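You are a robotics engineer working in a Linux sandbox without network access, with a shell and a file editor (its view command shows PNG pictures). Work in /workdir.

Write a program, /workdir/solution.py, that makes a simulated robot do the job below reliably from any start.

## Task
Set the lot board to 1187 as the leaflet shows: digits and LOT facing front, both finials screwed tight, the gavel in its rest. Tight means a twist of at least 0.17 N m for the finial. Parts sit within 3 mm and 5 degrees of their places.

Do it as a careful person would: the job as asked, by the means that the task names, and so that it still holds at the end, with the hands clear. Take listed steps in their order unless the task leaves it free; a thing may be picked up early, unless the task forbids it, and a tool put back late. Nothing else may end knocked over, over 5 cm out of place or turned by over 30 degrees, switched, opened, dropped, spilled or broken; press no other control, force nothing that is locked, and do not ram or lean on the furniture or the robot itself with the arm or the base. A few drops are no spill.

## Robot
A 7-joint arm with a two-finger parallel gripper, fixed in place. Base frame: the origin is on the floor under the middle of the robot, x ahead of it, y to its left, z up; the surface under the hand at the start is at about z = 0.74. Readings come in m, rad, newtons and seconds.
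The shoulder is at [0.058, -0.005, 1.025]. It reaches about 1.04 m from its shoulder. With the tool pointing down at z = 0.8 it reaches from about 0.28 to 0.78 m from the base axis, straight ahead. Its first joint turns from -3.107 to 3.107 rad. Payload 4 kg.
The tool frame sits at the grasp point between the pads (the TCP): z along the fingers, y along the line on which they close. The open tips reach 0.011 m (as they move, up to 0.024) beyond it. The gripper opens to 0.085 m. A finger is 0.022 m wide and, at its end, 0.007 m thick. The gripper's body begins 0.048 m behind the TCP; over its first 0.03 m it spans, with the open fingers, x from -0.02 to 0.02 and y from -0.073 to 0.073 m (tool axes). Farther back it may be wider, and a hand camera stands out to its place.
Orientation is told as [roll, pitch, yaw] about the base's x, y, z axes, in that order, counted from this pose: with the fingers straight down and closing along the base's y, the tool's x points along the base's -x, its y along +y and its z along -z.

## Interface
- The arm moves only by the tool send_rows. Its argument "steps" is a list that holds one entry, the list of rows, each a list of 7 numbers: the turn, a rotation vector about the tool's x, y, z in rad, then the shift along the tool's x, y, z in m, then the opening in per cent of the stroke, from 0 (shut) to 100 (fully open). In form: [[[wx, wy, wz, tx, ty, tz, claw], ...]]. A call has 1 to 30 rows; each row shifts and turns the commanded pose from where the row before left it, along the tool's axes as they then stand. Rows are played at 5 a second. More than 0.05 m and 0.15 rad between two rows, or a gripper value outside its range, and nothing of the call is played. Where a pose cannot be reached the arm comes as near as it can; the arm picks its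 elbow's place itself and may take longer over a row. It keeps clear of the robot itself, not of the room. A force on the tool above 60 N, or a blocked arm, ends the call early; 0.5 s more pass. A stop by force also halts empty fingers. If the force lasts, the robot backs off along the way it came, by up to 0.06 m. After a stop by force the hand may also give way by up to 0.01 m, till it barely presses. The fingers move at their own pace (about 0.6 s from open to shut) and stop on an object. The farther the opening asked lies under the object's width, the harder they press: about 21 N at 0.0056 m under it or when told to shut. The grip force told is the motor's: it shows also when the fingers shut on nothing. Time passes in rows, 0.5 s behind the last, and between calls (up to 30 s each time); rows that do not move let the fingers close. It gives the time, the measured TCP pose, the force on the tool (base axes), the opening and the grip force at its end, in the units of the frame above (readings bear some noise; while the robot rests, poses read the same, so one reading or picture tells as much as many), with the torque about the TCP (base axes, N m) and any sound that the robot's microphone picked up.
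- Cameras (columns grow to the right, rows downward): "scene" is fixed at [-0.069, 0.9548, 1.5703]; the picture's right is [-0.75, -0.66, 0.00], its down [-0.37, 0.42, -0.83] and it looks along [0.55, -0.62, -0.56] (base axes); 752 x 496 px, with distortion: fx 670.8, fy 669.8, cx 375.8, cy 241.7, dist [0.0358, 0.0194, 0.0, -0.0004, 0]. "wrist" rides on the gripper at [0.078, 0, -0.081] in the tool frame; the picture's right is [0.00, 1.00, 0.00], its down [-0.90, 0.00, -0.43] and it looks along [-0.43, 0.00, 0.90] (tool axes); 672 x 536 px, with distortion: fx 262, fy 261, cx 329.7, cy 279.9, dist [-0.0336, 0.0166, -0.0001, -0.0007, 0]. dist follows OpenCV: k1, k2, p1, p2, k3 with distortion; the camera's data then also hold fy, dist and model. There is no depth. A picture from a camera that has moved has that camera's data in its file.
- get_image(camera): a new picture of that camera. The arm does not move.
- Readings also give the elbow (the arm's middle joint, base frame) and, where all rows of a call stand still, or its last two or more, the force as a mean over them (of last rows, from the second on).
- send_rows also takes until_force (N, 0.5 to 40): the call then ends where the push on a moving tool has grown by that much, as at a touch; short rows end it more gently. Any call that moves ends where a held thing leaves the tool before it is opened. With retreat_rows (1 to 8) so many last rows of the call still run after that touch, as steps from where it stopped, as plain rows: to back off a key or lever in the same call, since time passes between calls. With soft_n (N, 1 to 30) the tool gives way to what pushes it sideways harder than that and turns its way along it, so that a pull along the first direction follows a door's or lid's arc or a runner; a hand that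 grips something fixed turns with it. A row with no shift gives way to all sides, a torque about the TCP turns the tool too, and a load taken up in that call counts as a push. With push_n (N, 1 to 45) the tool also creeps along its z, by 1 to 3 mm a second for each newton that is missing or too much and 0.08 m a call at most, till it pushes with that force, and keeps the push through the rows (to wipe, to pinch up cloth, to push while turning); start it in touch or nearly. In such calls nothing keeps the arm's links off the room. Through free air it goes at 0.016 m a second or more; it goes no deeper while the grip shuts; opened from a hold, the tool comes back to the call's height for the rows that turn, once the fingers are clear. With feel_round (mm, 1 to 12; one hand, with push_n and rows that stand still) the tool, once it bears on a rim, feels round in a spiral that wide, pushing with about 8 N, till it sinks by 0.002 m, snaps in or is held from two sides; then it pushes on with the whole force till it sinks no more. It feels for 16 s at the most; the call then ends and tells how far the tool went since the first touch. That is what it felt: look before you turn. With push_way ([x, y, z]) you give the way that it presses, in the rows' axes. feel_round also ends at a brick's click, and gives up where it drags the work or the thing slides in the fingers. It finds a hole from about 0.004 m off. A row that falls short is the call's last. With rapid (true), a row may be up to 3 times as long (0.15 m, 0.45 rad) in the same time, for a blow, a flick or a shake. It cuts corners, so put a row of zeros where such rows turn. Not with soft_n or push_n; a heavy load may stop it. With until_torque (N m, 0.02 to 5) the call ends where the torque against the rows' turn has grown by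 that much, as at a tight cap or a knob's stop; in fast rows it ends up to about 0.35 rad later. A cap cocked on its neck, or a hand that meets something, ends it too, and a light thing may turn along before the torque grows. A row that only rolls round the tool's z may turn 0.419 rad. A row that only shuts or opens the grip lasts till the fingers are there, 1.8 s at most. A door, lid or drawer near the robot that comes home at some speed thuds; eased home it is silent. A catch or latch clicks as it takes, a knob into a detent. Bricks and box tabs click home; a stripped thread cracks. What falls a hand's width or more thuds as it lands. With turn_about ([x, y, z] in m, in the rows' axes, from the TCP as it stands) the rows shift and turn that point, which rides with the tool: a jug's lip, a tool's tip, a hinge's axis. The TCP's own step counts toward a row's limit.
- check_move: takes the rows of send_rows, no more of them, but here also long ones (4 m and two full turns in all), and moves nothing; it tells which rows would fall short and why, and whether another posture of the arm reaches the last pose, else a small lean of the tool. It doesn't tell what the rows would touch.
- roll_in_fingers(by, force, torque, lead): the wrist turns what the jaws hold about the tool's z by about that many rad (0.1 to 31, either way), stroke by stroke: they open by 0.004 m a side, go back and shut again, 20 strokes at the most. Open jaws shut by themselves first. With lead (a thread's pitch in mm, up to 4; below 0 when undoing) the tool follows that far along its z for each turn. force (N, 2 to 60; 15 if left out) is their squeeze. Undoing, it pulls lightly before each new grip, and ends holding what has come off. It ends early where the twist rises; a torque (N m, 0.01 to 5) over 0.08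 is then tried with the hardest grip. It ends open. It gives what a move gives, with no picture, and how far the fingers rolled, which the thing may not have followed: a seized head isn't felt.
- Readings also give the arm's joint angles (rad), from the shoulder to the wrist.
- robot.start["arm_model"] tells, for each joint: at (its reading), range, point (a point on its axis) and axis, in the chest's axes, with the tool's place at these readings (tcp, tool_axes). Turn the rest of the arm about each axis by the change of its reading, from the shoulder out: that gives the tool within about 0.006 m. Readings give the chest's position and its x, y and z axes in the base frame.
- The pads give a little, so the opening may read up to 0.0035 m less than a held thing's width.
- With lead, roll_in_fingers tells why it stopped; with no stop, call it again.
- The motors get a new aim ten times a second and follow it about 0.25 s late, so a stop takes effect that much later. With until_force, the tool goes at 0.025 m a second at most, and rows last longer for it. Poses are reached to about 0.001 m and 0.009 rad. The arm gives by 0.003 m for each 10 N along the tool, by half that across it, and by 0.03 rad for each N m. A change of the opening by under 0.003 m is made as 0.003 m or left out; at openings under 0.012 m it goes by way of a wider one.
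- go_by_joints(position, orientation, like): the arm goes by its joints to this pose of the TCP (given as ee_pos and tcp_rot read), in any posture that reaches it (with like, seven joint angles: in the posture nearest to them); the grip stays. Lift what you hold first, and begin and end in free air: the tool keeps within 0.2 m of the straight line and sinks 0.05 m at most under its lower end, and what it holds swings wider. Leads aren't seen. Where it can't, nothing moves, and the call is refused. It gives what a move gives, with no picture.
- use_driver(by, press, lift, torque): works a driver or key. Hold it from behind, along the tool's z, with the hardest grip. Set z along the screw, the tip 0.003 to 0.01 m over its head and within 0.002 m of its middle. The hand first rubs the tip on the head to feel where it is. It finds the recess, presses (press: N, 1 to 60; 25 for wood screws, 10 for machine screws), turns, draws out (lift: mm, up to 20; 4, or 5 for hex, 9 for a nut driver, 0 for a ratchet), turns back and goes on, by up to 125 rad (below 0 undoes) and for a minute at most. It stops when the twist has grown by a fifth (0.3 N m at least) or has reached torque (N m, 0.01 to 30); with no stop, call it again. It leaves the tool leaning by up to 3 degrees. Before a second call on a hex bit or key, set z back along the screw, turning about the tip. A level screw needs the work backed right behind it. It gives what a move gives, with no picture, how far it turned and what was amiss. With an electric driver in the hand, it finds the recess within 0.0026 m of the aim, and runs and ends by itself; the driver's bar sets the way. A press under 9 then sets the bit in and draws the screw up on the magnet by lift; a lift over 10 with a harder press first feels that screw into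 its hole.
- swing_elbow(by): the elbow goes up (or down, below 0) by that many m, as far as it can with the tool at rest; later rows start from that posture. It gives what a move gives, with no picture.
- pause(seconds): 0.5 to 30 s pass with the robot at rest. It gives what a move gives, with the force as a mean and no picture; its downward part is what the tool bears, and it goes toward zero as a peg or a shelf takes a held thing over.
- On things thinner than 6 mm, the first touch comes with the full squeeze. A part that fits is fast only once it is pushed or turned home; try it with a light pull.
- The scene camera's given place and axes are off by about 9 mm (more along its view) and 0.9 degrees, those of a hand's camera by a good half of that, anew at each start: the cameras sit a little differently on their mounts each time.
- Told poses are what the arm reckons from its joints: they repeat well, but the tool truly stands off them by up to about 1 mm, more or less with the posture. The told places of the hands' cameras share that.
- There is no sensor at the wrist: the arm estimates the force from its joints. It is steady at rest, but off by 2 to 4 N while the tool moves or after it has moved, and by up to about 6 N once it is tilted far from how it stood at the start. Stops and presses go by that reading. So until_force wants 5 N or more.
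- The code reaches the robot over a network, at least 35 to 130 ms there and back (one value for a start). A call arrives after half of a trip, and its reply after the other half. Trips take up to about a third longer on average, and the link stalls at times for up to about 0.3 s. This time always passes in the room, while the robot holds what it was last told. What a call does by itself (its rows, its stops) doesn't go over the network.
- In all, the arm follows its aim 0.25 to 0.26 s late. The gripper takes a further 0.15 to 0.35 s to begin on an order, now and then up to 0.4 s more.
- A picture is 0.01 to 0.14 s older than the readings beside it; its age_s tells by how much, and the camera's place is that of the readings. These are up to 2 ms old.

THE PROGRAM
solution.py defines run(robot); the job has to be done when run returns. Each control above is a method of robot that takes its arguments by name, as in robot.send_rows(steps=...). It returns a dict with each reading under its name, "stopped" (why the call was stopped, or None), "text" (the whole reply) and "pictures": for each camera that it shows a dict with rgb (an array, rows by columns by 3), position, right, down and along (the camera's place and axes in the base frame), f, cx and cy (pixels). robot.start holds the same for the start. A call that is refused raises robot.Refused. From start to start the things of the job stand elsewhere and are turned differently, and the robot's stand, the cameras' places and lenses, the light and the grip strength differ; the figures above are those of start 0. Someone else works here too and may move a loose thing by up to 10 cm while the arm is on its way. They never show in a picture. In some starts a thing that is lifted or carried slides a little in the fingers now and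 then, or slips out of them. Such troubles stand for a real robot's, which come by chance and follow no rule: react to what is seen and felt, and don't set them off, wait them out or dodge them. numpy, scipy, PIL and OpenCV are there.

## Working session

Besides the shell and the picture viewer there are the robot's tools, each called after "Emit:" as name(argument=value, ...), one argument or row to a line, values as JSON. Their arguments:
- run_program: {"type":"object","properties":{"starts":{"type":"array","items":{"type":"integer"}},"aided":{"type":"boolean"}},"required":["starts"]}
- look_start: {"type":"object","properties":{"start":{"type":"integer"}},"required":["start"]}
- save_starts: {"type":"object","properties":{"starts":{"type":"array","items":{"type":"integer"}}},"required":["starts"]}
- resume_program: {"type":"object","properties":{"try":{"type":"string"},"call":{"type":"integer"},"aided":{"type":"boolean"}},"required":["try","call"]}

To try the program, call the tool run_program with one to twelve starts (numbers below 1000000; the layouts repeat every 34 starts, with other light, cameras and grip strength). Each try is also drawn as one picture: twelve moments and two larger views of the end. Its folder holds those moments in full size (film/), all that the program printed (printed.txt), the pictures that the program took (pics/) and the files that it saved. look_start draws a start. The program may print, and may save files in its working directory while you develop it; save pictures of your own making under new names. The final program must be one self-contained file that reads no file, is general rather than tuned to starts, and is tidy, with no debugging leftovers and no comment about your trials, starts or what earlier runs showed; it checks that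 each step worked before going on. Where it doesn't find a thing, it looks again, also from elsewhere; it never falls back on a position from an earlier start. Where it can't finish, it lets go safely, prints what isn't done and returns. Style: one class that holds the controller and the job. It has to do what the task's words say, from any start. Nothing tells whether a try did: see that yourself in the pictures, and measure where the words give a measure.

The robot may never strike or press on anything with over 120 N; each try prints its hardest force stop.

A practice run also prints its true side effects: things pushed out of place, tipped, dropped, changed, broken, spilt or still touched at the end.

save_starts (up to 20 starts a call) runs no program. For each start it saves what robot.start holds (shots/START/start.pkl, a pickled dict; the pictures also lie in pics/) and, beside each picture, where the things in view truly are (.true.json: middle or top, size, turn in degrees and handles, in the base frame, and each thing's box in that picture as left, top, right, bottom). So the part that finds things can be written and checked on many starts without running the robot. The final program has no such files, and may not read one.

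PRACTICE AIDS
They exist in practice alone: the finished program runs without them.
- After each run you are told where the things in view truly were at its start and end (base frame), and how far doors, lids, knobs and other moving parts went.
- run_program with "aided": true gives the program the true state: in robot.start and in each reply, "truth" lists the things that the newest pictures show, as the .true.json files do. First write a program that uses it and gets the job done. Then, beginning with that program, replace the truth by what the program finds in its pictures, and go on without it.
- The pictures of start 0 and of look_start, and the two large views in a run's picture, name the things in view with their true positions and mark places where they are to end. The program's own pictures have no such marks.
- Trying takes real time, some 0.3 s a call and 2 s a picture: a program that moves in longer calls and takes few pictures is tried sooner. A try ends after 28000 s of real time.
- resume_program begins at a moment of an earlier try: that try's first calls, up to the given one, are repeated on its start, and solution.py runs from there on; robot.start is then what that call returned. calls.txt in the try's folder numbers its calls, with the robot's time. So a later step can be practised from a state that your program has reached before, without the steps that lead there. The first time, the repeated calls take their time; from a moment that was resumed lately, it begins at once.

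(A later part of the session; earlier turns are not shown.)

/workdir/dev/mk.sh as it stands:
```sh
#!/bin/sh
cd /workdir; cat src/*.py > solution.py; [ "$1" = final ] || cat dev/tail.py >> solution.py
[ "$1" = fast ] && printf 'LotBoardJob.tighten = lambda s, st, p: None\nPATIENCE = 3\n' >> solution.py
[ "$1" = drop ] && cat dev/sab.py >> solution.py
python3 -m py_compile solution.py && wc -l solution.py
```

```bash
cd /workdir && (python3 dev/fake.py $(seq 0 16) > /tmp/f1.txt 2>&1 & python3 dev/fake.py $(seq 17 33) > /tmp/f2.txt 2>&1; wait); cat /tmp/f1.txt /tmp/f2.txt | cut -c1-200; cat dev/sab.py
```

```text
0 t0>0 t8>8 t24>24 t0>0 r0>0 f0>0 f0>0 g14>13 rows 886 carry 390 7s
1 t0>0 t0>0 t16>15 t0>0 r0>0 f0>0 f34>43R f0>0 g14>13 rows 1018 carry 420 8s
2 t0>0 t0>0 t15>15 t0>0 r0>0 f0>0 f0>0 g14>13 rows 914 carry 402 6s
3 t0>0 t0>0 t0>0 t0>0 r0>0 f24>24 f0>0 g14>13 rows 919 carry 387 6s
4 t0>0 t0>0 t8>8 t0>0 r0>0 f0>0 f8>58R f0>0 g14>13 rows 1069 carry 456 8s
5 no board
6 t0>0 t0>0 t0>0 t0>0 r0>0 f0>0 f0>0R f34>43R f0>0 g3>3R g14>13 rows 1193 carry 538 17s
7 no board
8 t0>0 t0>0 t8>8 t0>0 r0>0 f11>55R f0>0 f0>0 g14>13 rows 1033 carry 437 9s
9 t0>0 t8>8 t24>24 t0>0 r0>0 f0>0 f14>55R f0>0 g14>13 rows 1027 carry 466 8s
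10 t0>0 t0>0 t15>15 t0>0 r0>0 f0>0 f0>0 g14>13 rows 870 carry 380 6s
11 no board
12 t0>0 t0>0 t8>8 t0>0 r0>0 f11>55R f0>0 f34>43R DETOUR(3,0.3s) f0>0 g14>13 rows 1137 carry 479 12s
13 t0>0 t0>0 t8>8 t0>0 r0>0 f24>53R f0>0 f34>43R f0>0 g14>13 rows 1102 carry 503 9s
14 no board
15 t0>0 t0>0 t0>0 t0>0 r0>0 f11>55R f0>0 f0>0 g14>13 rows 988 carry 430 9s
16 t0>0 t0>0 t0>0 t0>0 r0>0 f34>43R f0>0 f34>43R f0>0 g3>3R g10>10R g14>13 rows 1334 carry 585 14s
17 t0>0 t0>0 t0>0 t0>0 r0>0 f24>53R f0>0 f24>24 g14>13 rows 987 carry 437 8s
18 t0>0 t0>0 t8>8 t0>0 r0>0 f12>12R f34>43R f0>0 f12>12 g14>13 rows 1149 carry 499 14s
19 t0>0 t0>0 t7>8 t0>0 r0>0 f12>12 f17>58R f0>0 g14>13 rows 1003 carry 456 6s
20 t0>0 t0>0 t7>8 t0>0 r0>0 f0>0 f0>0 g14>13 rows 893 carry 400 6s
21 t0>0 t0>0 t0>0 t0>0 r0>0 f0>58R f0>0 f12>12 g14>13 rows 977 carry 441 7s
22 t0>0 t0>0 t15>15 t0>0 r0>0 f11>55R f12>11 f34>43R f0>0 g14>13 rows 1063 carry 470 10s
23 t0>0 t0>0 t0>0 t0>0 r0>0 f11>55R f0>0 f0>58R f0>0 g3>3R g14>13 rows 1146 carry 505 12s
24 t0>0 t0>0 t0>0 t0>0 r0>0 f0>0 f0>0 g14>13 rows 872 carry 391 7s
25 no board
26 t0>0 t0>0 t16>15 t0>0 r0>0 f34>43R f0>0 f0>0 g14>13 rows 948 carry 412 9s
27 t0>0 t0>0 t16>15 t0>0 r0>0 f0>0 f12>12 g14>13 rows 901 carry 382 7s
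28 t0>0 t0>0 t15>15 t0>0 r0>0!!! f11>55R f0>0 f0>0 g14>13 rows 1105 carry 454 10s
29 t0>0 t0>0 t0>0 t0>0 r0>0 f14>55R f0>0 f12>12 g14>13 rows 1062 carry 476 9s
30 t0>0 t0>0 t0>0 t0>0 r0>0 f0>0 f34>43R f0>0 g14>13 rows 972 carry 433 9s
31 t0>0 t8>8 t31>31R t0>0 t0>0 r0>0 f8>58R DETOUR(3,0.3s) f0>0 f0>0 g14>13 rows 1111 carry 465 10s
32 t0>0 t0>0 t15>15 t0>0 r0>0 f0>0 f24>42R f0>0 g3>3R g14>13 rows 1098 carry 471 10s
33 t0>0 t0>0 t8>8 t0>0 r0>0 f12>12 f11>55R f0>0 g14>13 rows 1040 carry 444 9s


# Practice only: lets go of a carried part once, to exercise the recovery.
_SAB = np.random.default_rng(int(abs(hash(_T0)) % 1e6))
_LEFT = {"tile": 1, "rail": 1, "finial": 1, "gavel": 1}
_plain_move = LotBoardJob.move
def _sab_move(self, goal, step=0.04, turn=0.12, **stops):
    if self.held and not stops and _LEFT[self.held.part.kind] and length(goal[:3] - self.stance[:3]) > 0.02 \
            and _SAB.random() < (0.15 if self.held.part.kind == "tile" else 0.55):
        _LEFT[self.held.part.kind] -= 1
        _plain_move(self, self.stance + _SAB.random() * (goal - self.stance), step=step, turn=turn)
        _log("TESTDROP #%d" % _ROBOT.n, self.held.part.kind, _six(self.tool() @ self.held.grip))
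        self.set_fingers(self.held.width + 0.008); self.set_fingers(0)
    return _plain_move(self, goal, step=step, turn=turn, **stops)
LotBoardJob.move = _sab_move
LotBoardJob.tighten = lambda s, st, p: None
```

```bash
cd /workdir && sed -n 1,60p src/a_models.py; cat src/b_vision.py src/c_search.py
```

```text
"""Sets the lot board to 1187: four tiles, the header rail, two finials and the gavel.

Parts are found with the hand camera, by fitting the outlines of simple solid models to
its pictures. A part's own frame has x to its back, y to its left and z up. Models are
written in millimetres, all else is in metres and radians.
"""
import functools
import itertools
from types import SimpleNamespace as Record

import cv2
import numpy as np
from scipy import ndimage
from scipy.spatial import ConvexHull
from scipy.spatial.transform import Rotation

NUMBER = "1187"
TABLE = 0.74
MM = 0.001
X, Y, Z = np.eye(3)
RED, WHITE, BRASS, WOOD, DARK, MAT, HAND, NOTHING = range(8)


# Frames: 4 x 4 matrices.

def frame(place=(0, 0, 0), turn=(0, 0, 0)):
    pose = np.eye(4)
    pose[:3, :3] = Rotation.from_rotvec(turn).as_matrix()
    pose[:3, 3] = place
    return pose


def carry(pose, points):
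    return np.asarray(points) @ pose[:3, :3].T + pose[:3, 3]


def inverse(pose):
    return np.linalg.inv(pose)


def turn_of(pose):
    return Rotation.from_matrix(pose[:3, :3]).as_rotvec()


def shifted(pose, by):
    return frame(by) @ pose


def length(vectors):
    return np.linalg.norm(vectors, axis=-1)


def direction(slope, bearing):
    """The unit vector that leans from the vertical by slope."""
    return np.array([np.sin(slope) * np.cos(bearing), np.sin(slope) * np.sin(bearing), np.cos(slope)])


def attitude(pose, squared=False):
    """How a part is tilted, whatever its heading, as a rotation vector. Squared, it is the nearest
    tilt at which one of its axes is upright."""


# Pictures.

def ramp(values, zero, one):
    return np.clip((values - zero) / (one - zero), 0, 1)


def project(view, points):
    """Pixels and depths of points given in the base frame."""
    seen = carry(inverse(view.camera), points)
    depth = np.maximum(seen[..., 2:], 1e-3)
    return seen[..., :2] / depth * view.focus + view.centre, depth[..., 0]


def rays(view, pixels):
    """The directions through pixels, scaled to a depth of 1."""
    flat = (pixels - view.centre) / view.focus
    return np.concatenate([flat, np.ones_like(flat[..., :1])], -1) @ view.camera[:3, :3].T


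def sample(image, pixels):
    """The image's values at an array of pixels that has two leading axes."""
    return cv2.remap(image, pixels.astype(np.float32), None, cv2.INTER_LINEAR,
                     borderMode=cv2.BORDER_REPLICATE)


def within(view, pixels, border):
    return ((pixels >= border) & (pixels < np.array(view.rgb.shape[1::-1]) - border)).all(-1)


def pixel_grid(view, step):
    rows, columns = view.rgb.shape[:2]
    return np.stack(np.meshgrid(np.arange(0., columns, step), np.arange(0., rows, step)), -1)


def cast(view, things, pixels):
    """What the models put at pixels: depth, tint, and the index of the thing."""
    ways = rays(view, pixels.reshape(-1, 2))
    depth, tint, owner = np.full(len(ways), np.inf), np.full(len(ways), NOTHING), np.full(len(ways), -1)
    square = (ways ** 2).sum(1)
    for index, item in enumerate([*things, view.hand]):
        eye = carry(inverse(item.pose), view.camera[:3, 3])
        local = ways @ item.pose[:3, :3]
        for part in item.solids:
            offset = part.middle - eye
            near = np.flatnonzero(offset @ offset - (local @ offset) ** 2 / square < part.half @ part.half)
            if not len(near):
                continue
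            slope = local[near] @ part.planes[:, :3].T + 1e-12
            cross = -(part.planes[:, :3] @ eye + part.planes[:, 3]) / slope
            enter = np.where(slope < 0, cross, 0).max(1)
            leave = np.where(slope > 0, cross, np.inf).min(1)
            hit = (enter < leave) & (enter < depth[near])
            depth[near[hit]], tint[near[hit]], owner[near[hit]] = enter[hit], part.tint, index
    return [values.reshape(pixels.shape[:-1]) for values in (depth, tint, owner)]


def tint_maps(view):
    """How well each pixel fits each tint, judged against the colour of the mat."""
    logs = np.log(cv2.GaussianBlur(view.rgb, (0, 0), 0.6) + 4)
    colour = np.stack([logs[..., 0] - logs[..., 1], logs[..., 1] - logs[..., 2], logs[..., 1]], -1)
    ways = rays(view, pixel_grid(view, 4))
    eye = view.camera[:3, 3]
    spots = eye + ways * (TABLE - eye[2]) / np.minimum(ways[..., 2:], -1e-3)
    seen = colour[::4, ::4][(abs(spots[..., 0] - 0.6) < 0.33) & (abs(spots[..., 1]) < 0.52)]
    seen = seen[(seen[:, 0] < 0.36) & (seen[:, 1] > 0.1) & (seen[:, 2] > np.log(60))]
    mat = np.median(seen, 0) if len(seen) > 100 else (0.12, 0.3, 5)
    red, yellow, light = np.moveaxis(colour - mat, -1, 0).astype(np.float32)
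    maps = {
        RED: ramp(red - 0.5 * np.maximum(yellow, 0), 0.1, 0.25) * ramp(yellow, 0.6, 0.35),
        WHITE: ramp(-yellow - red, 0.08, 0.2) * ramp(light, -1.1, -0.7),
        BRASS: ramp(yellow, 0.25, 0.5) * ramp(yellow - red, -0.05, 0.15),
        WOOD: ramp(yellow + 1.5 * red, 0.17, 0.35) * ramp(yellow - red, -0.15, 0),
        DARK: ramp(light, -0.7, -1.2),
        MAT: ramp(abs(yellow + red), 0.2, 0.1) * ramp(light, -1.2, -0.7),
    }
    return [(255 * maps[tint]).astype(np.uint8) for tint in sorted(maps)]


def make_view(picture, mount, fault, opening):
    """A picture freed of distortion, with its camera. mount is the camera's told place on
    the tool, fault the step from there to its true place."""
    lens = np.array([[picture["f"], 0, picture["cx"]], [0, picture["fy"], picture["cy"]], [0, 0, 1]])
    maps = cv2.initUndistortRectifyMap(lens, np.array(picture["dist"], float), None, lens,
                                       picture["rgb"].shape[1::-1], cv2.CV_32FC1)
    told = camera_pose(picture)
    view = Record(rgb=cv2.remap(picture["rgb"].astype(np.float32), *maps, cv2.INTER_CUBIC,
                                borderMode=cv2.BORDER_REPLICATE).clip(0, 255),
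                  focus=np.diag(lens)[:2], centre=lens[:2, 2], camera=told @ fault,
                  hand=Record(pose=told @ inverse(mount), solids=hand_model(round(opening, 3))[:7]))
    view.tints = tint_maps(view)
    return view


def camera_pose(picture):
    axes = np.array([picture["right"], picture["down"], picture["along"]]).T
    return frame(picture["position"], Rotation.from_matrix(axes).as_rotvec())


# Fitting outlines.

def outline(view, item, others):
    """Points on the edges of a thing that should show in a view, with their outward
    normals in the picture and the tint inside them (NOTHING at a crease)."""
    eye = carry(inverse(item.pose), view.camera[:3, 3])
    found = []
    for part in item.solids:
        facing = (part.planes[:, :3] @ eye + part.planes[:, 3] > 0)[part.faces].sum(1)
        chosen = (facing == 1) | ((facing == 2) & part.sharp)
        ends, crease = part.ends[chosen], facing[chosen] == 2
        pixels, depth = project(view, carry(item.pose, ends))
        run = pixels[:, 1] - pixels[:, 0]
        spans = np.where(depth.min(1) > 0.01, length(run), 0).clip(0, 900)
        count = np.round(np.minimum(spans / 2.5, 2.5 * np.sqrt(spans)) + 0.2).astype(int)
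        edge = np.repeat(np.arange(len(ends)), count)
        share = (np.arange(len(edge)) - (np.cumsum(count) - count)[edge] + 0.5) / count[edge]
        normal = run[edge, ::-1] * (1, -1) / length(run[edge])[:, None]
        inner = project(view, carry(item.pose, part.points.mean(0)))[0]
        normal *= np.sign(((pixels[edge, 0] - inner) * normal).sum(1) + 1e-9)[:, None]
        points = ends[edge, 0] + share[:, None] * (ends[edge, 1] - ends[edge, 0])
        found.append((points, normal, np.full(len(edge), part.tint), crease[edge]))
    points, normal, tint, crease = map(np.concatenate, zip(*found))
    pixels, depth = project(view, carry(item.pose, points))
    beside = pixels[:, None] + normal[:, None] * np.array([-0.7, 1.5, 3])[:, None]
    depths, tints, owner = cast(view, [item, *others], beside)
    shows = (owner[:, 0] == 0) & (tints[:, 0] == tint) & (depths[:, 0] > depth - 0.012)
    contrast = (tints[:, 1] != tint) & (depths[:, 1] > depth - 0.008) | crease
    keep = shows & contrast & (tints[:, 1:] != HAND).all(1) & within(view, pixels, 8)
    return points[keep], normal[keep], np.where(crease, NOTHING, tint)[keep]


def find_edges(view, pixels, normal, tint, reach):
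    """For each outline point the offset along its normal to the likeliest edge, and how
    clear that edge is, from 0 to 1."""
    steps = np.arange(-reach - 3, reach + 3.1, 0.5)
    line = pixels[:, None] + normal[:, None] * steps[:, None]
    along = (normal[:, ::-1] * (1, -1))[:, None]
    colours = sum(sample(view.rgb, line + k * along) for k in (-1, 0, 1)) / 3
    slope = length(colours[:, 2:] - colours[:, :-2])[:, 4:-4]
    fits = np.zeros(line.shape[:2])
    for kind in set(tint) - {NOTHING}:
        fits[tint == kind] = sample(view.tints[kind], line[tint == kind]) / 255
    drop = (fits[:, :-12] + fits[:, 2:-10] - fits[:, 10:-2] - fits[:, 12:]) / 2
    drop[tint == NOTHING] = 0.3
    before, peak, after = slope[:, :-2], slope[:, 1:-1], slope[:, 2:]
    clear = (peak >= before) * (peak > after) * peak ** 2 / (peak ** 2 + 100) * ramp(drop, -0.25, 0.6)
    best = (clear * peak ** 0.3 * np.exp(-0.7 * (steps[6:-6] / reach) ** 2)).argmax(1)
    before, peak, after, clear = (a[np.arange(len(best)), best] for a in (before, peak, after, clear))
    return steps[6:-6][best] + 0.25 * (after - before) / np.maximum(2 * peak - before - after, 1e-6), clear


def fit(item, views, others, slack, reach=8, axes=np.eye(3), camera_slack=None):
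    """Moves a thing till its outline lies on the edges in the views. slack tells how far it
    may plausibly shift along and turn about the axes. With camera_slack the camera's place on
    the tool is fitted too; that correction is returned."""
    slack = np.concatenate([slack, np.full(6, 1e-9) if camera_slack is None else camera_slack])
    start, cameras, twist = item.pose, [view.camera for view in views], np.zeros(12)
    for span in [reach] * 2 + [r for r in (12, 8, 5, 3) if r < reach] + [2, 2]:
        marks = []
        for view in views:
            points, normal, tint = outline(view, item, others)
            if len(points):
                pixels = project(view, carry(item.pose, points))[0]
                offset, clear = find_edges(view, pixels, normal, tint, span)
                marks.append((view, points, normal, (pixels * normal).sum(1) + offset, clear))
        for tolerance in np.array([1, 0.6, 0.35, 0.2]) * span:
            matrix, vector = np.diag(slack ** -2.), -twist / slack ** 2
            for view, points, normal, target, clear in marks:
                world = carry(item.pose, points)
                seen = carry(inverse(view.camera), world)
                miss = (project(view, world)[0] * normal).sum(1) - target
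                pull = normal * view.focus / seen[:, 2:]
                pull = np.column_stack([pull, -(pull * seen[:, :2]).sum(1) / seen[:, 2]])
                force = pull @ view.camera[:3, :3].T
                rows = np.hstack([force @ axes, np.cross(world - item.pose[:3, 3], force) @ axes,
                                  -pull, -np.cross(seen, pull)])
                weight = clear / (1 + (miss / tolerance) ** 2) ** 2 / (1 + 0.5 * tolerance ** 2)
                matrix += rows.T @ (rows * weight[:, None])
                vector -= rows.T @ (miss * weight)
            twist += slack * np.linalg.solve(matrix * np.outer(slack, slack), vector * slack)
            item.pose = (frame(start[:3, 3] + axes @ twist[:3], axes @ twist[3:6])
                         @ shifted(start, -start[:3, 3]))
            if camera_slack is not None:
                for view, camera in zip(views, cameras):
                    view.camera = camera @ frame(twist[6:9], twist[9:])
    return frame(twist[6:9], twist[9:])


def belief(item, views, others):
    """How well the views bear out a thing's colour and all sides of its outline, from 0 to 1."""
    sides, inside = [[], [], [], []], [np.zeros(2)]
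    for view in views:
        points, normal, tint = outline(view, item, others)
        if len(points):
            pixels = project(view, carry(item.pose, points))[0]
            offset, clear = find_edges(view, pixels, normal, tint, 2)
            side = np.round(np.arctan2(normal[:, 1], normal[:, 0]) / np.pi * 2).astype(int) % 4
            for k, marks in enumerate(sides):
                marks.extend((clear * ramp(abs(offset), 2.2, 1.2))[side == k])
            spots = np.stack(np.meshgrid(*np.linspace(pixels.min(0), pixels.max(0), 16).T), -1)
            _, tints, owner = cast(view, [item, *others], spots)
            inside += [sample(view.tints[kind], spots)[(owner == 0) & (tints == kind)] / 255
                       for kind in set(tint) - {NOTHING}]
    shares = [np.mean(marks) + 0.02 for marks in sides if len(marks) >= 4]
    if len(shares) < 2:
        return 0.0
    return np.exp(np.log(shares).mean()) * ramp(np.concatenate(inside).mean(), 0.05, 0.5)


# Searching for things.

QUARTER = np.pi / 2
ON_TABLE = np.array([0.01, 0.01, 1e-5, 1e-5, 1e-5, 0.3])
ANY_WAY = np.array([0.005, 0.005, 0.004, 0.15, 0.15, 0.2])
FLIPS = [frame(turn=np.pi * axis) for axis in (0 * X, Z, X, Y)]
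ON_ITS_HEAD = 1.88 * X
CELL = 0.002

# For each kind: how many there are, their tint, and the ways in which they rest. Each way has
# a pose, two heights (mm) that cut through the part, and the number of headings to try.
STOCK = {
    "board": (1, RED, [(resting("board", 0 * X), (12, 22), 72)]),
    "leaflet": (1, WHITE, [(resting("leaflet", 0 * X), (2, 8), 36)]),
    "tile": (6, WHITE, [(resting("tile", 0 * X, 0.008), (68, 75), 36),
                        (resting("tile", 0 * X), (60, 67), 36),
                        (resting("tile", 0 * X, 0.024), (84, 91), 36),
                        (resting("tile", QUARTER * X), (36, 43), 36),
                        (resting("tile", QUARTER * X, 0.024), (60, 67), 36),
                        (resting("tile", QUARTER * Y), (3, 9), 24),
                        (resting("tile", QUARTER * Y, 0.024), (27, 33), 24)]),
    "rail": (1, RED, [(resting("rail", 0 * X), (12, 28), 90), (resting("rail", QUARTER * Y), (10, 24), 90)]),
    "gavel": (1, WOOD, [(resting("gavel", 0.055 * X), (11, 15), 90)]),
    "finial": (2, BRASS, [(resting("finial", 0 * X), (6, 12), 1),
                          (resting("finial", QUARTER * X), (10, 14), 12),
                          (resting("finial", ON_ITS_HEAD), (9, 13), 12),
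                          (resting("finial", 0 * X, 0.024), (30, 36), 1),
                          (resting("finial", QUARTER * X, 0.024), (34, 38), 12)]),
}


def grid(low, high, step):
    return np.stack(np.meshgrid(*(np.arange(a, b, step) for a, b in zip(low, high))), -1)


def at_height(flat, height):
    return np.dstack([flat, np.full(flat.shape[:2], height)])


def tint_charter(views, things, tint):
    """A function that charts how far the views agree that there is this tint at some cells and
    a height. What the known things hide or explain doesn't count."""
    layers = []
    for view in views:
        pixels = pixel_grid(view, 4)
        depth, tints, _ = cast(view, things, pixels)
        tops = np.where(tints == NOTHING, 0, view.camera[2, 3] + depth * rays(view, pixels)[..., 2])
        tops = cv2.dilate(np.where(tints == tint, 2, tops).astype(np.float32), np.ones((3, 3)))
        layers.append((view, tops, cv2.morphologyEx(view.tints[tint], cv2.MORPH_CLOSE, np.ones((5, 5)))))

    def chart(cells, height):
        total, count = 0, 0.5
        for view, tops, filled in layers:
            pixels = project(view, at_height(cells, height))[0]
            weight = (sample(tops, pixels / 4) < height + 0.004) & within(view, pixels, 2)
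            total, count = total + weight * sample(filled, pixels).astype(np.float32) / 255, count + weight
        return ((total / count) ** 2).astype(np.float32)

    return chart


def find_mat(views):
    """The near right and the far left corner of the mat, if it shows."""
    cells = grid((0.1, -0.85), (1.25, 0.95), 0.01)
    shows = tint_charter(views, [], MAT)(cells, TABLE) > 0.2
    cells = cells[shows.sum(1) > 25][:, shows.sum(0) > 25]
    return np.array([cells[0, 0], cells[-1, -1]]) if min(cells.shape[:2]) > 50 else None


def stencil(kind, pose, heights):
    """A filter that answers to the cross-section of a thing that stands at this pose."""
    span = max(length(part.points).max() for part in MODELS[kind]) + 0.015
    steps = np.arange(-round(span / CELL), round(span / CELL) + 1) * CELL
    flat = np.stack(np.meshgrid(steps, steps), -1)
    cuts = [carry(inverse(pose), at_height(flat, height)) for height in heights]
    outside = np.max([depth_in(MODELS[kind], cut) for cut in cuts], 0)
    inner, ring = outside < 0, (outside > 0.003) & (outside < 0.011)
    if kind == "leaflet":
        inner, ring = inner & (cuts[0][..., 0] < 0.025), ring & (cuts[0][..., 0] < 0.015)
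    return (inner / inner.sum() - 1.5 * ring / ring.sum()).astype(np.float32)


def on_mat(mat, low, high, border):
    """Whether boxes, given by their corners, lie on the mat and keep this far from its edges."""
    return ((low > mat[0] + border) & (high < mat[1] - border)).all(-1)


def resting_guesses(kind, chart, mat):
    """Poses at which a thing of this kind might rest in one of its usual ways, each with a score."""
    count, _, rests = STOCK[kind]
    cells = grid(*mat, CELL)
    for pose, heights, headings in rests:
        heights = TABLE + np.array(heights) * MM
        section = np.min([chart(cells, height) for height in heights], 0)
        kernel = stencil(kind, pose, heights)
        best, heading = np.zeros_like(section), np.zeros_like(section)
        for angle in np.arange(headings) * 2 * np.pi / headings:
            spin = cv2.getRotationMatrix2D((len(kernel) // 2,) * 2, -np.degrees(angle), 1)
            score = cv2.filter2D(section, -1, cv2.warpAffine(kernel, spin, kernel.shape),
                                 borderType=cv2.BORDER_REPLICATE)
            extent = carry(frame(turn=Z * angle) @ pose, part_skin(kind))[:, :2]
            score *= on_mat(mat, cells + extent.min(0), cells + extent.max(0), -0.03)
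            heading[score > best] = angle
            best = np.maximum(best, score)
        for _ in range(count + 2):
            peak = np.unravel_index(best.argmax(), best.shape)
            if best[peak] < 0.1:
                break
            yield best[peak], frame((*cells[peak], 0), Z * heading[peak]) @ pose
            best[length(cells - cells[peak]) < 0.025] = 0


def tumbled_guesses(kind, chart, mat):
    """Poses, however turned, at which a fallen part would fill a lump of its tint."""
    random, step = np.random.default_rng(0), 2 * CELL
    corner, cells = np.array([*mat[0], TABLE - step / 2]), grid(*mat, step)
    volume = np.dstack([chart(cells, corner[2] + k * step) for k in range(40)]).swapaxes(0, 1)
    lumps = ndimage.uniform_filter(volume, 3) - ndimage.uniform_filter(volume, 17, mode="nearest")
    volume[..., 0] = -0.2
    low, high = bounds(kind)
    cloud = random.uniform(low - 0.01, high + 0.01, (4000, 3))
    outside = depth_in(MODELS[kind], cloud)
    inner, shell = cloud[outside < -0.001][:80], cloud[abs(outside - 0.007) < 0.002][:80]
    levers = np.sqrt(inner.var(0).sum() - inner.var(0))

    def filling(turns, places, points):
        cells = (turns.as_matrix() @ points.T + (places - corner)[..., None]) / step
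        return ndimage.map_coordinates(volume, cells.swapaxes(0, 1), order=1, mode="nearest")

    for _ in range(5):
        peak = np.array(np.unravel_index(lumps.argmax(), lumps.shape))
        lumps[tuple(slice(max(k - 7, 0), k + 8) for k in peak)] = 0
        turns = Rotation.random(4000, random_state=random)
        places = corner + peak * step - turns.apply(random.choice(inner, len(turns)))
        for spread in np.geomspace(0.005, 0.0005, 16):
            scores = filling(turns, places, inner).mean(1) - 0.5 * filling(turns, places, shell).clip(0).mean(1)
            parents = np.argsort(-scores)[:60].repeat(10)
            noise = random.normal(0, spread, (2, len(parents), 3)) * (np.arange(len(parents)) % 10 > 0)[:, None]
            turns, places = turns[parents] * Rotation.from_rotvec(noise[0] / levers), places[parents] + noise[1]
        if scores.max() > 0.15:
            for sunk in (-0.005, 0, 0.008, 0.016):
                yield scores.max(), frame(places[0] - Z * sunk, turns[0].as_rotvec())


def upturned(pose):
    """Of a tile just the face that is turned up; the others take on the colour of the mat."""
    axis = abs(pose[2, :3]).argmax()
    corners, side = MODELS["tile"][0].points / MM, np.sign(pose[2, axis])
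    corners[:, axis] = side * np.maximum(side * corners[:, axis], corners[:, axis].max() - 0.3)
    return Record(pose=pose, solids=[solid(corners, WHITE)])


def best_fit(kind, poses, views, others, slack, reach):
    """Fits a thing from each of the poses; gives the best belief and its pose."""
    results = []
    if kind == "tile":
        faces = [upturned(pose) for pose in poses]
        for face in faces:
            fit(face, views, others, np.minimum(slack, (1, 1, 1, 0.03, 0.03, 1)), reach)
        poses = [face.pose for face in faces] + list(poses) * (slack is ANY_WAY)
    for pose in poses:
        trial = thing(kind, pose)
        fit(trial, views, others, slack, reach)
        trust = belief(trial, views, others)
        if kind == "tile":
            trust = max(trust, (trust + 2 * belief(upturned(trial.pose), views, others)) / 3)
        elif kind == "gavel":
            trust **= 0.65  # Its wood stands out little from its own shadow.
        results.append((trust, trial.pose))
    return max(results, key=lambda result: result[0])


def refit(kind, pose, views, others):
    """Fits a part that lies roughly at this pose; it may be tilted otherwise if that fits clearly better."""
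    poses = [pose]
    if kind == "finial" and pose[2, 3] < TABLE + 0.04:
        floor, centre = 0.024 * (pose[2, 3] > TABLE + 0.025), carry(pose, Z * 0.005) * (1, 1, 0)
        poses += [frame(centre) @ resting(kind, 0 * X, floor)]
        poses += [frame(centre, Z * k * np.pi / 4) @ frame(Y * 0.005) @ resting(kind, turn, floor)
                  for k in range(8) for turn in (QUARTER * X, ON_ITS_HEAD)]
    trust, pose = best_fit(kind, poses, views, others, ON_TABLE, 8)
    poses = [shifted(pose, Z * rise) for rise in (0, -0.008, 0.008)]
    if kind == "gavel":
        poses += [shifted(pose @ frame(turn=Y * roll), Z * 0.01) for roll in (-1.2, -0.6, 0.6, 1.2)]
    free_trust, free_pose = best_fit(kind, poses, views, others, ANY_WAY, 8)
    if free_trust > trust + 0.06:
        return best_fit(kind, [free_pose], views, others, ANY_WAY, 8)
    return trust, pose


def overlaps(item, other):
    sunk = depth_in(other.solids, carry(inverse(other.pose) @ item.pose, part_skin(item.kind))) < -0.001
    return sunk.mean() > 0.3 or item.kind == other.kind and length(item.pose[:3, 3] - other.pose[:3, 3]) < 0.022


def holder_under(kind, pose):
    """The piece of holder that goes with a tile at this pose, as a list."""
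    return [thing("holder", pose)] * int(kind == "tile" and abs(pose[2, 3] - TABLE - 0.043) < 0.002)


def search(kind, views, mat, things, hints=()):
    """The things of a kind that the views show and that are not yet among the known ones.
    hints are poses that are worth a try."""
    count, tint, _ = STOCK[kind]
    found, ranked = [], []
    missing = count - sum(item.kind == kind for item in things)
    passes = [(resting_guesses, ON_TABLE, 0, 0.75), (tumbled_guesses, ANY_WAY, 0.06, 0.45)]
    for guesses, slack, doubt, needed in passes if kind in GRASPS else [(resting_guesses, ON_TABLE, 0, 0.45)]:
        if missing <= 0:
            break
        known = things + found
        chart = tint_charter(views, known, tint)
        for score, pose in [*guesses(kind, chart, mat), *((0.3, hint) for hint in hints)]:
            poses = [pose, pose @ FLIPS[1]] if kind == "board" else [pose]
            trust, pose = best_fit(kind, poses, views, known + holder_under(kind, pose), slack, 8)
            ranked.append((trust + 0.3 * score - doubt, thing(kind, pose)))
        for trust, item in sorted(ranked, key=lambda entry: -entry[0]):
            if trust > needed and missing > 0 and not any(overlaps(item, other) for other in things + found):
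                found += [item, *holder_under(kind, item.pose)]
                missing -= 1
    return found


def search_near(part, views, others):
    """Poses close to a part's known one at which the views show such a part."""
    span = length(part_skin(part.kind)).max() + 0.02
    found = search(part.kind, views, part.pose[:2, 3] + [[-span], [span]], others)
    return [item.pose for item in found if item.kind == part.kind]


def face_pixels(view, item, others, pose, x, ys, zs):
    """A grid on the front face of a thing at this pose: its pixels, which of them show, and
    how squarely and closely the view sees it."""
    y, z = np.meshgrid(ys, zs)
    pixels = project(view, carry(pose, np.dstack([np.full(y.shape, x), y, z]) * MM))[0]
    eye = carry(inverse(pose), view.camera[:3, 3]) - X * x * MM
    shows = within(view, pixels, 2) & (cast(view, [item, *others], pixels)[2] == 0)
    return pixels, shows, max(-eye[0], 0) / length(eye) ** 3 * (shows.mean() > 0.5)


def match_glyphs(item, views, others, pose, x, candidates, pitch):
    """How well the views bear out each glyph on the front face of a thing at this pose."""
    scores, total = dict.fromkeys(candidates, 0.0), 1.0
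    downs, acrosses = (pitch * ((count - 1) / 2 - np.arange(count)) for count in [*candidates.values()][0].shape)
    for view in views:
        pixels, shows, weight = face_pixels(view, item, others, pose, x, acrosses, downs + 1.5)
        if weight > 0:
            seen = cv2.GaussianBlur(sample(view.rgb, pixels).mean(-1), (0, 0), 0.5)[shows]
            seen, total = seen - seen.mean(), total + weight
            for name, glyph in candidates.items():
                glyph = cv2.GaussianBlur(glyph, (0, 0), 0.6)[shows]
                glyph = glyph - glyph.mean()
                scores[name] += weight * seen @ glyph / length(glyph) / np.hypot(length(seen), 60)
    return {name: score / total for name, score in scores.items()}


def read_tile(tile, views, others):
    """Names a tile by its digit, and turns its frame so that the digit is upright in front."""
    readings = [(score + 0.05 * (tile.pose @ flip)[2, 2], digit, flip) for flip in FLIPS
                for digit, score in match_glyphs(tile, views, others, tile.pose @ flip, -5, DIGITS, 3).items()]
    tile.clarity, digit, flip = max(readings, key=lambda reading: reading[0])
    tile.digit = digit if tile.clarity > 0.45 else None
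    if tile.digit:
        tile.pose = tile.pose @ flip


def read_rail(rail, views, others):
    """Turns the rail's frame so that the brass plate is in front, with its letters upright."""
    shares = []
    for flip in FLIPS[:2]:
        brass, total = 0.5, 1.0
        for view in views:
            pixels, shows, weight = face_pixels(view, rail, others, rail.pose @ flip, -13,
                                                np.linspace(-46, 46, 24), np.linspace(-8, 8, 5))
            if weight > 0:
                brass += weight * (1 - sample(view.tints[RED], pixels)[shows].mean() / 255)
                total += weight
        shares.append(brass / total)
    rail.clarity = abs(shares[0] - shares[1])
    readings = []
    for pose in rail.pose @ FLIPS[np.argmax(shares)] @ [FLIPS[0], FLIPS[2]]:
        scores = [match_glyphs(rail, views, others, pose @ frame((0, y * MM, z * MM)), -13, HEADING, 1.5)["LOT"]
                  for y in range(-3, 4) for z in (-2.5, -1.5, -0.5)]
        readings.append((max(0.5, *scores) + 0.02 * pose[2, 2], pose))
    rail.pose = max(readings, key=lambda reading: reading[0])[1]
```

```bash
cd /workdir && dev/mk.sh drop && df -h /workdir | tail -1
```

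```text
1803 solution.py
/dev/vda        252G   12G   70G  15% /
```

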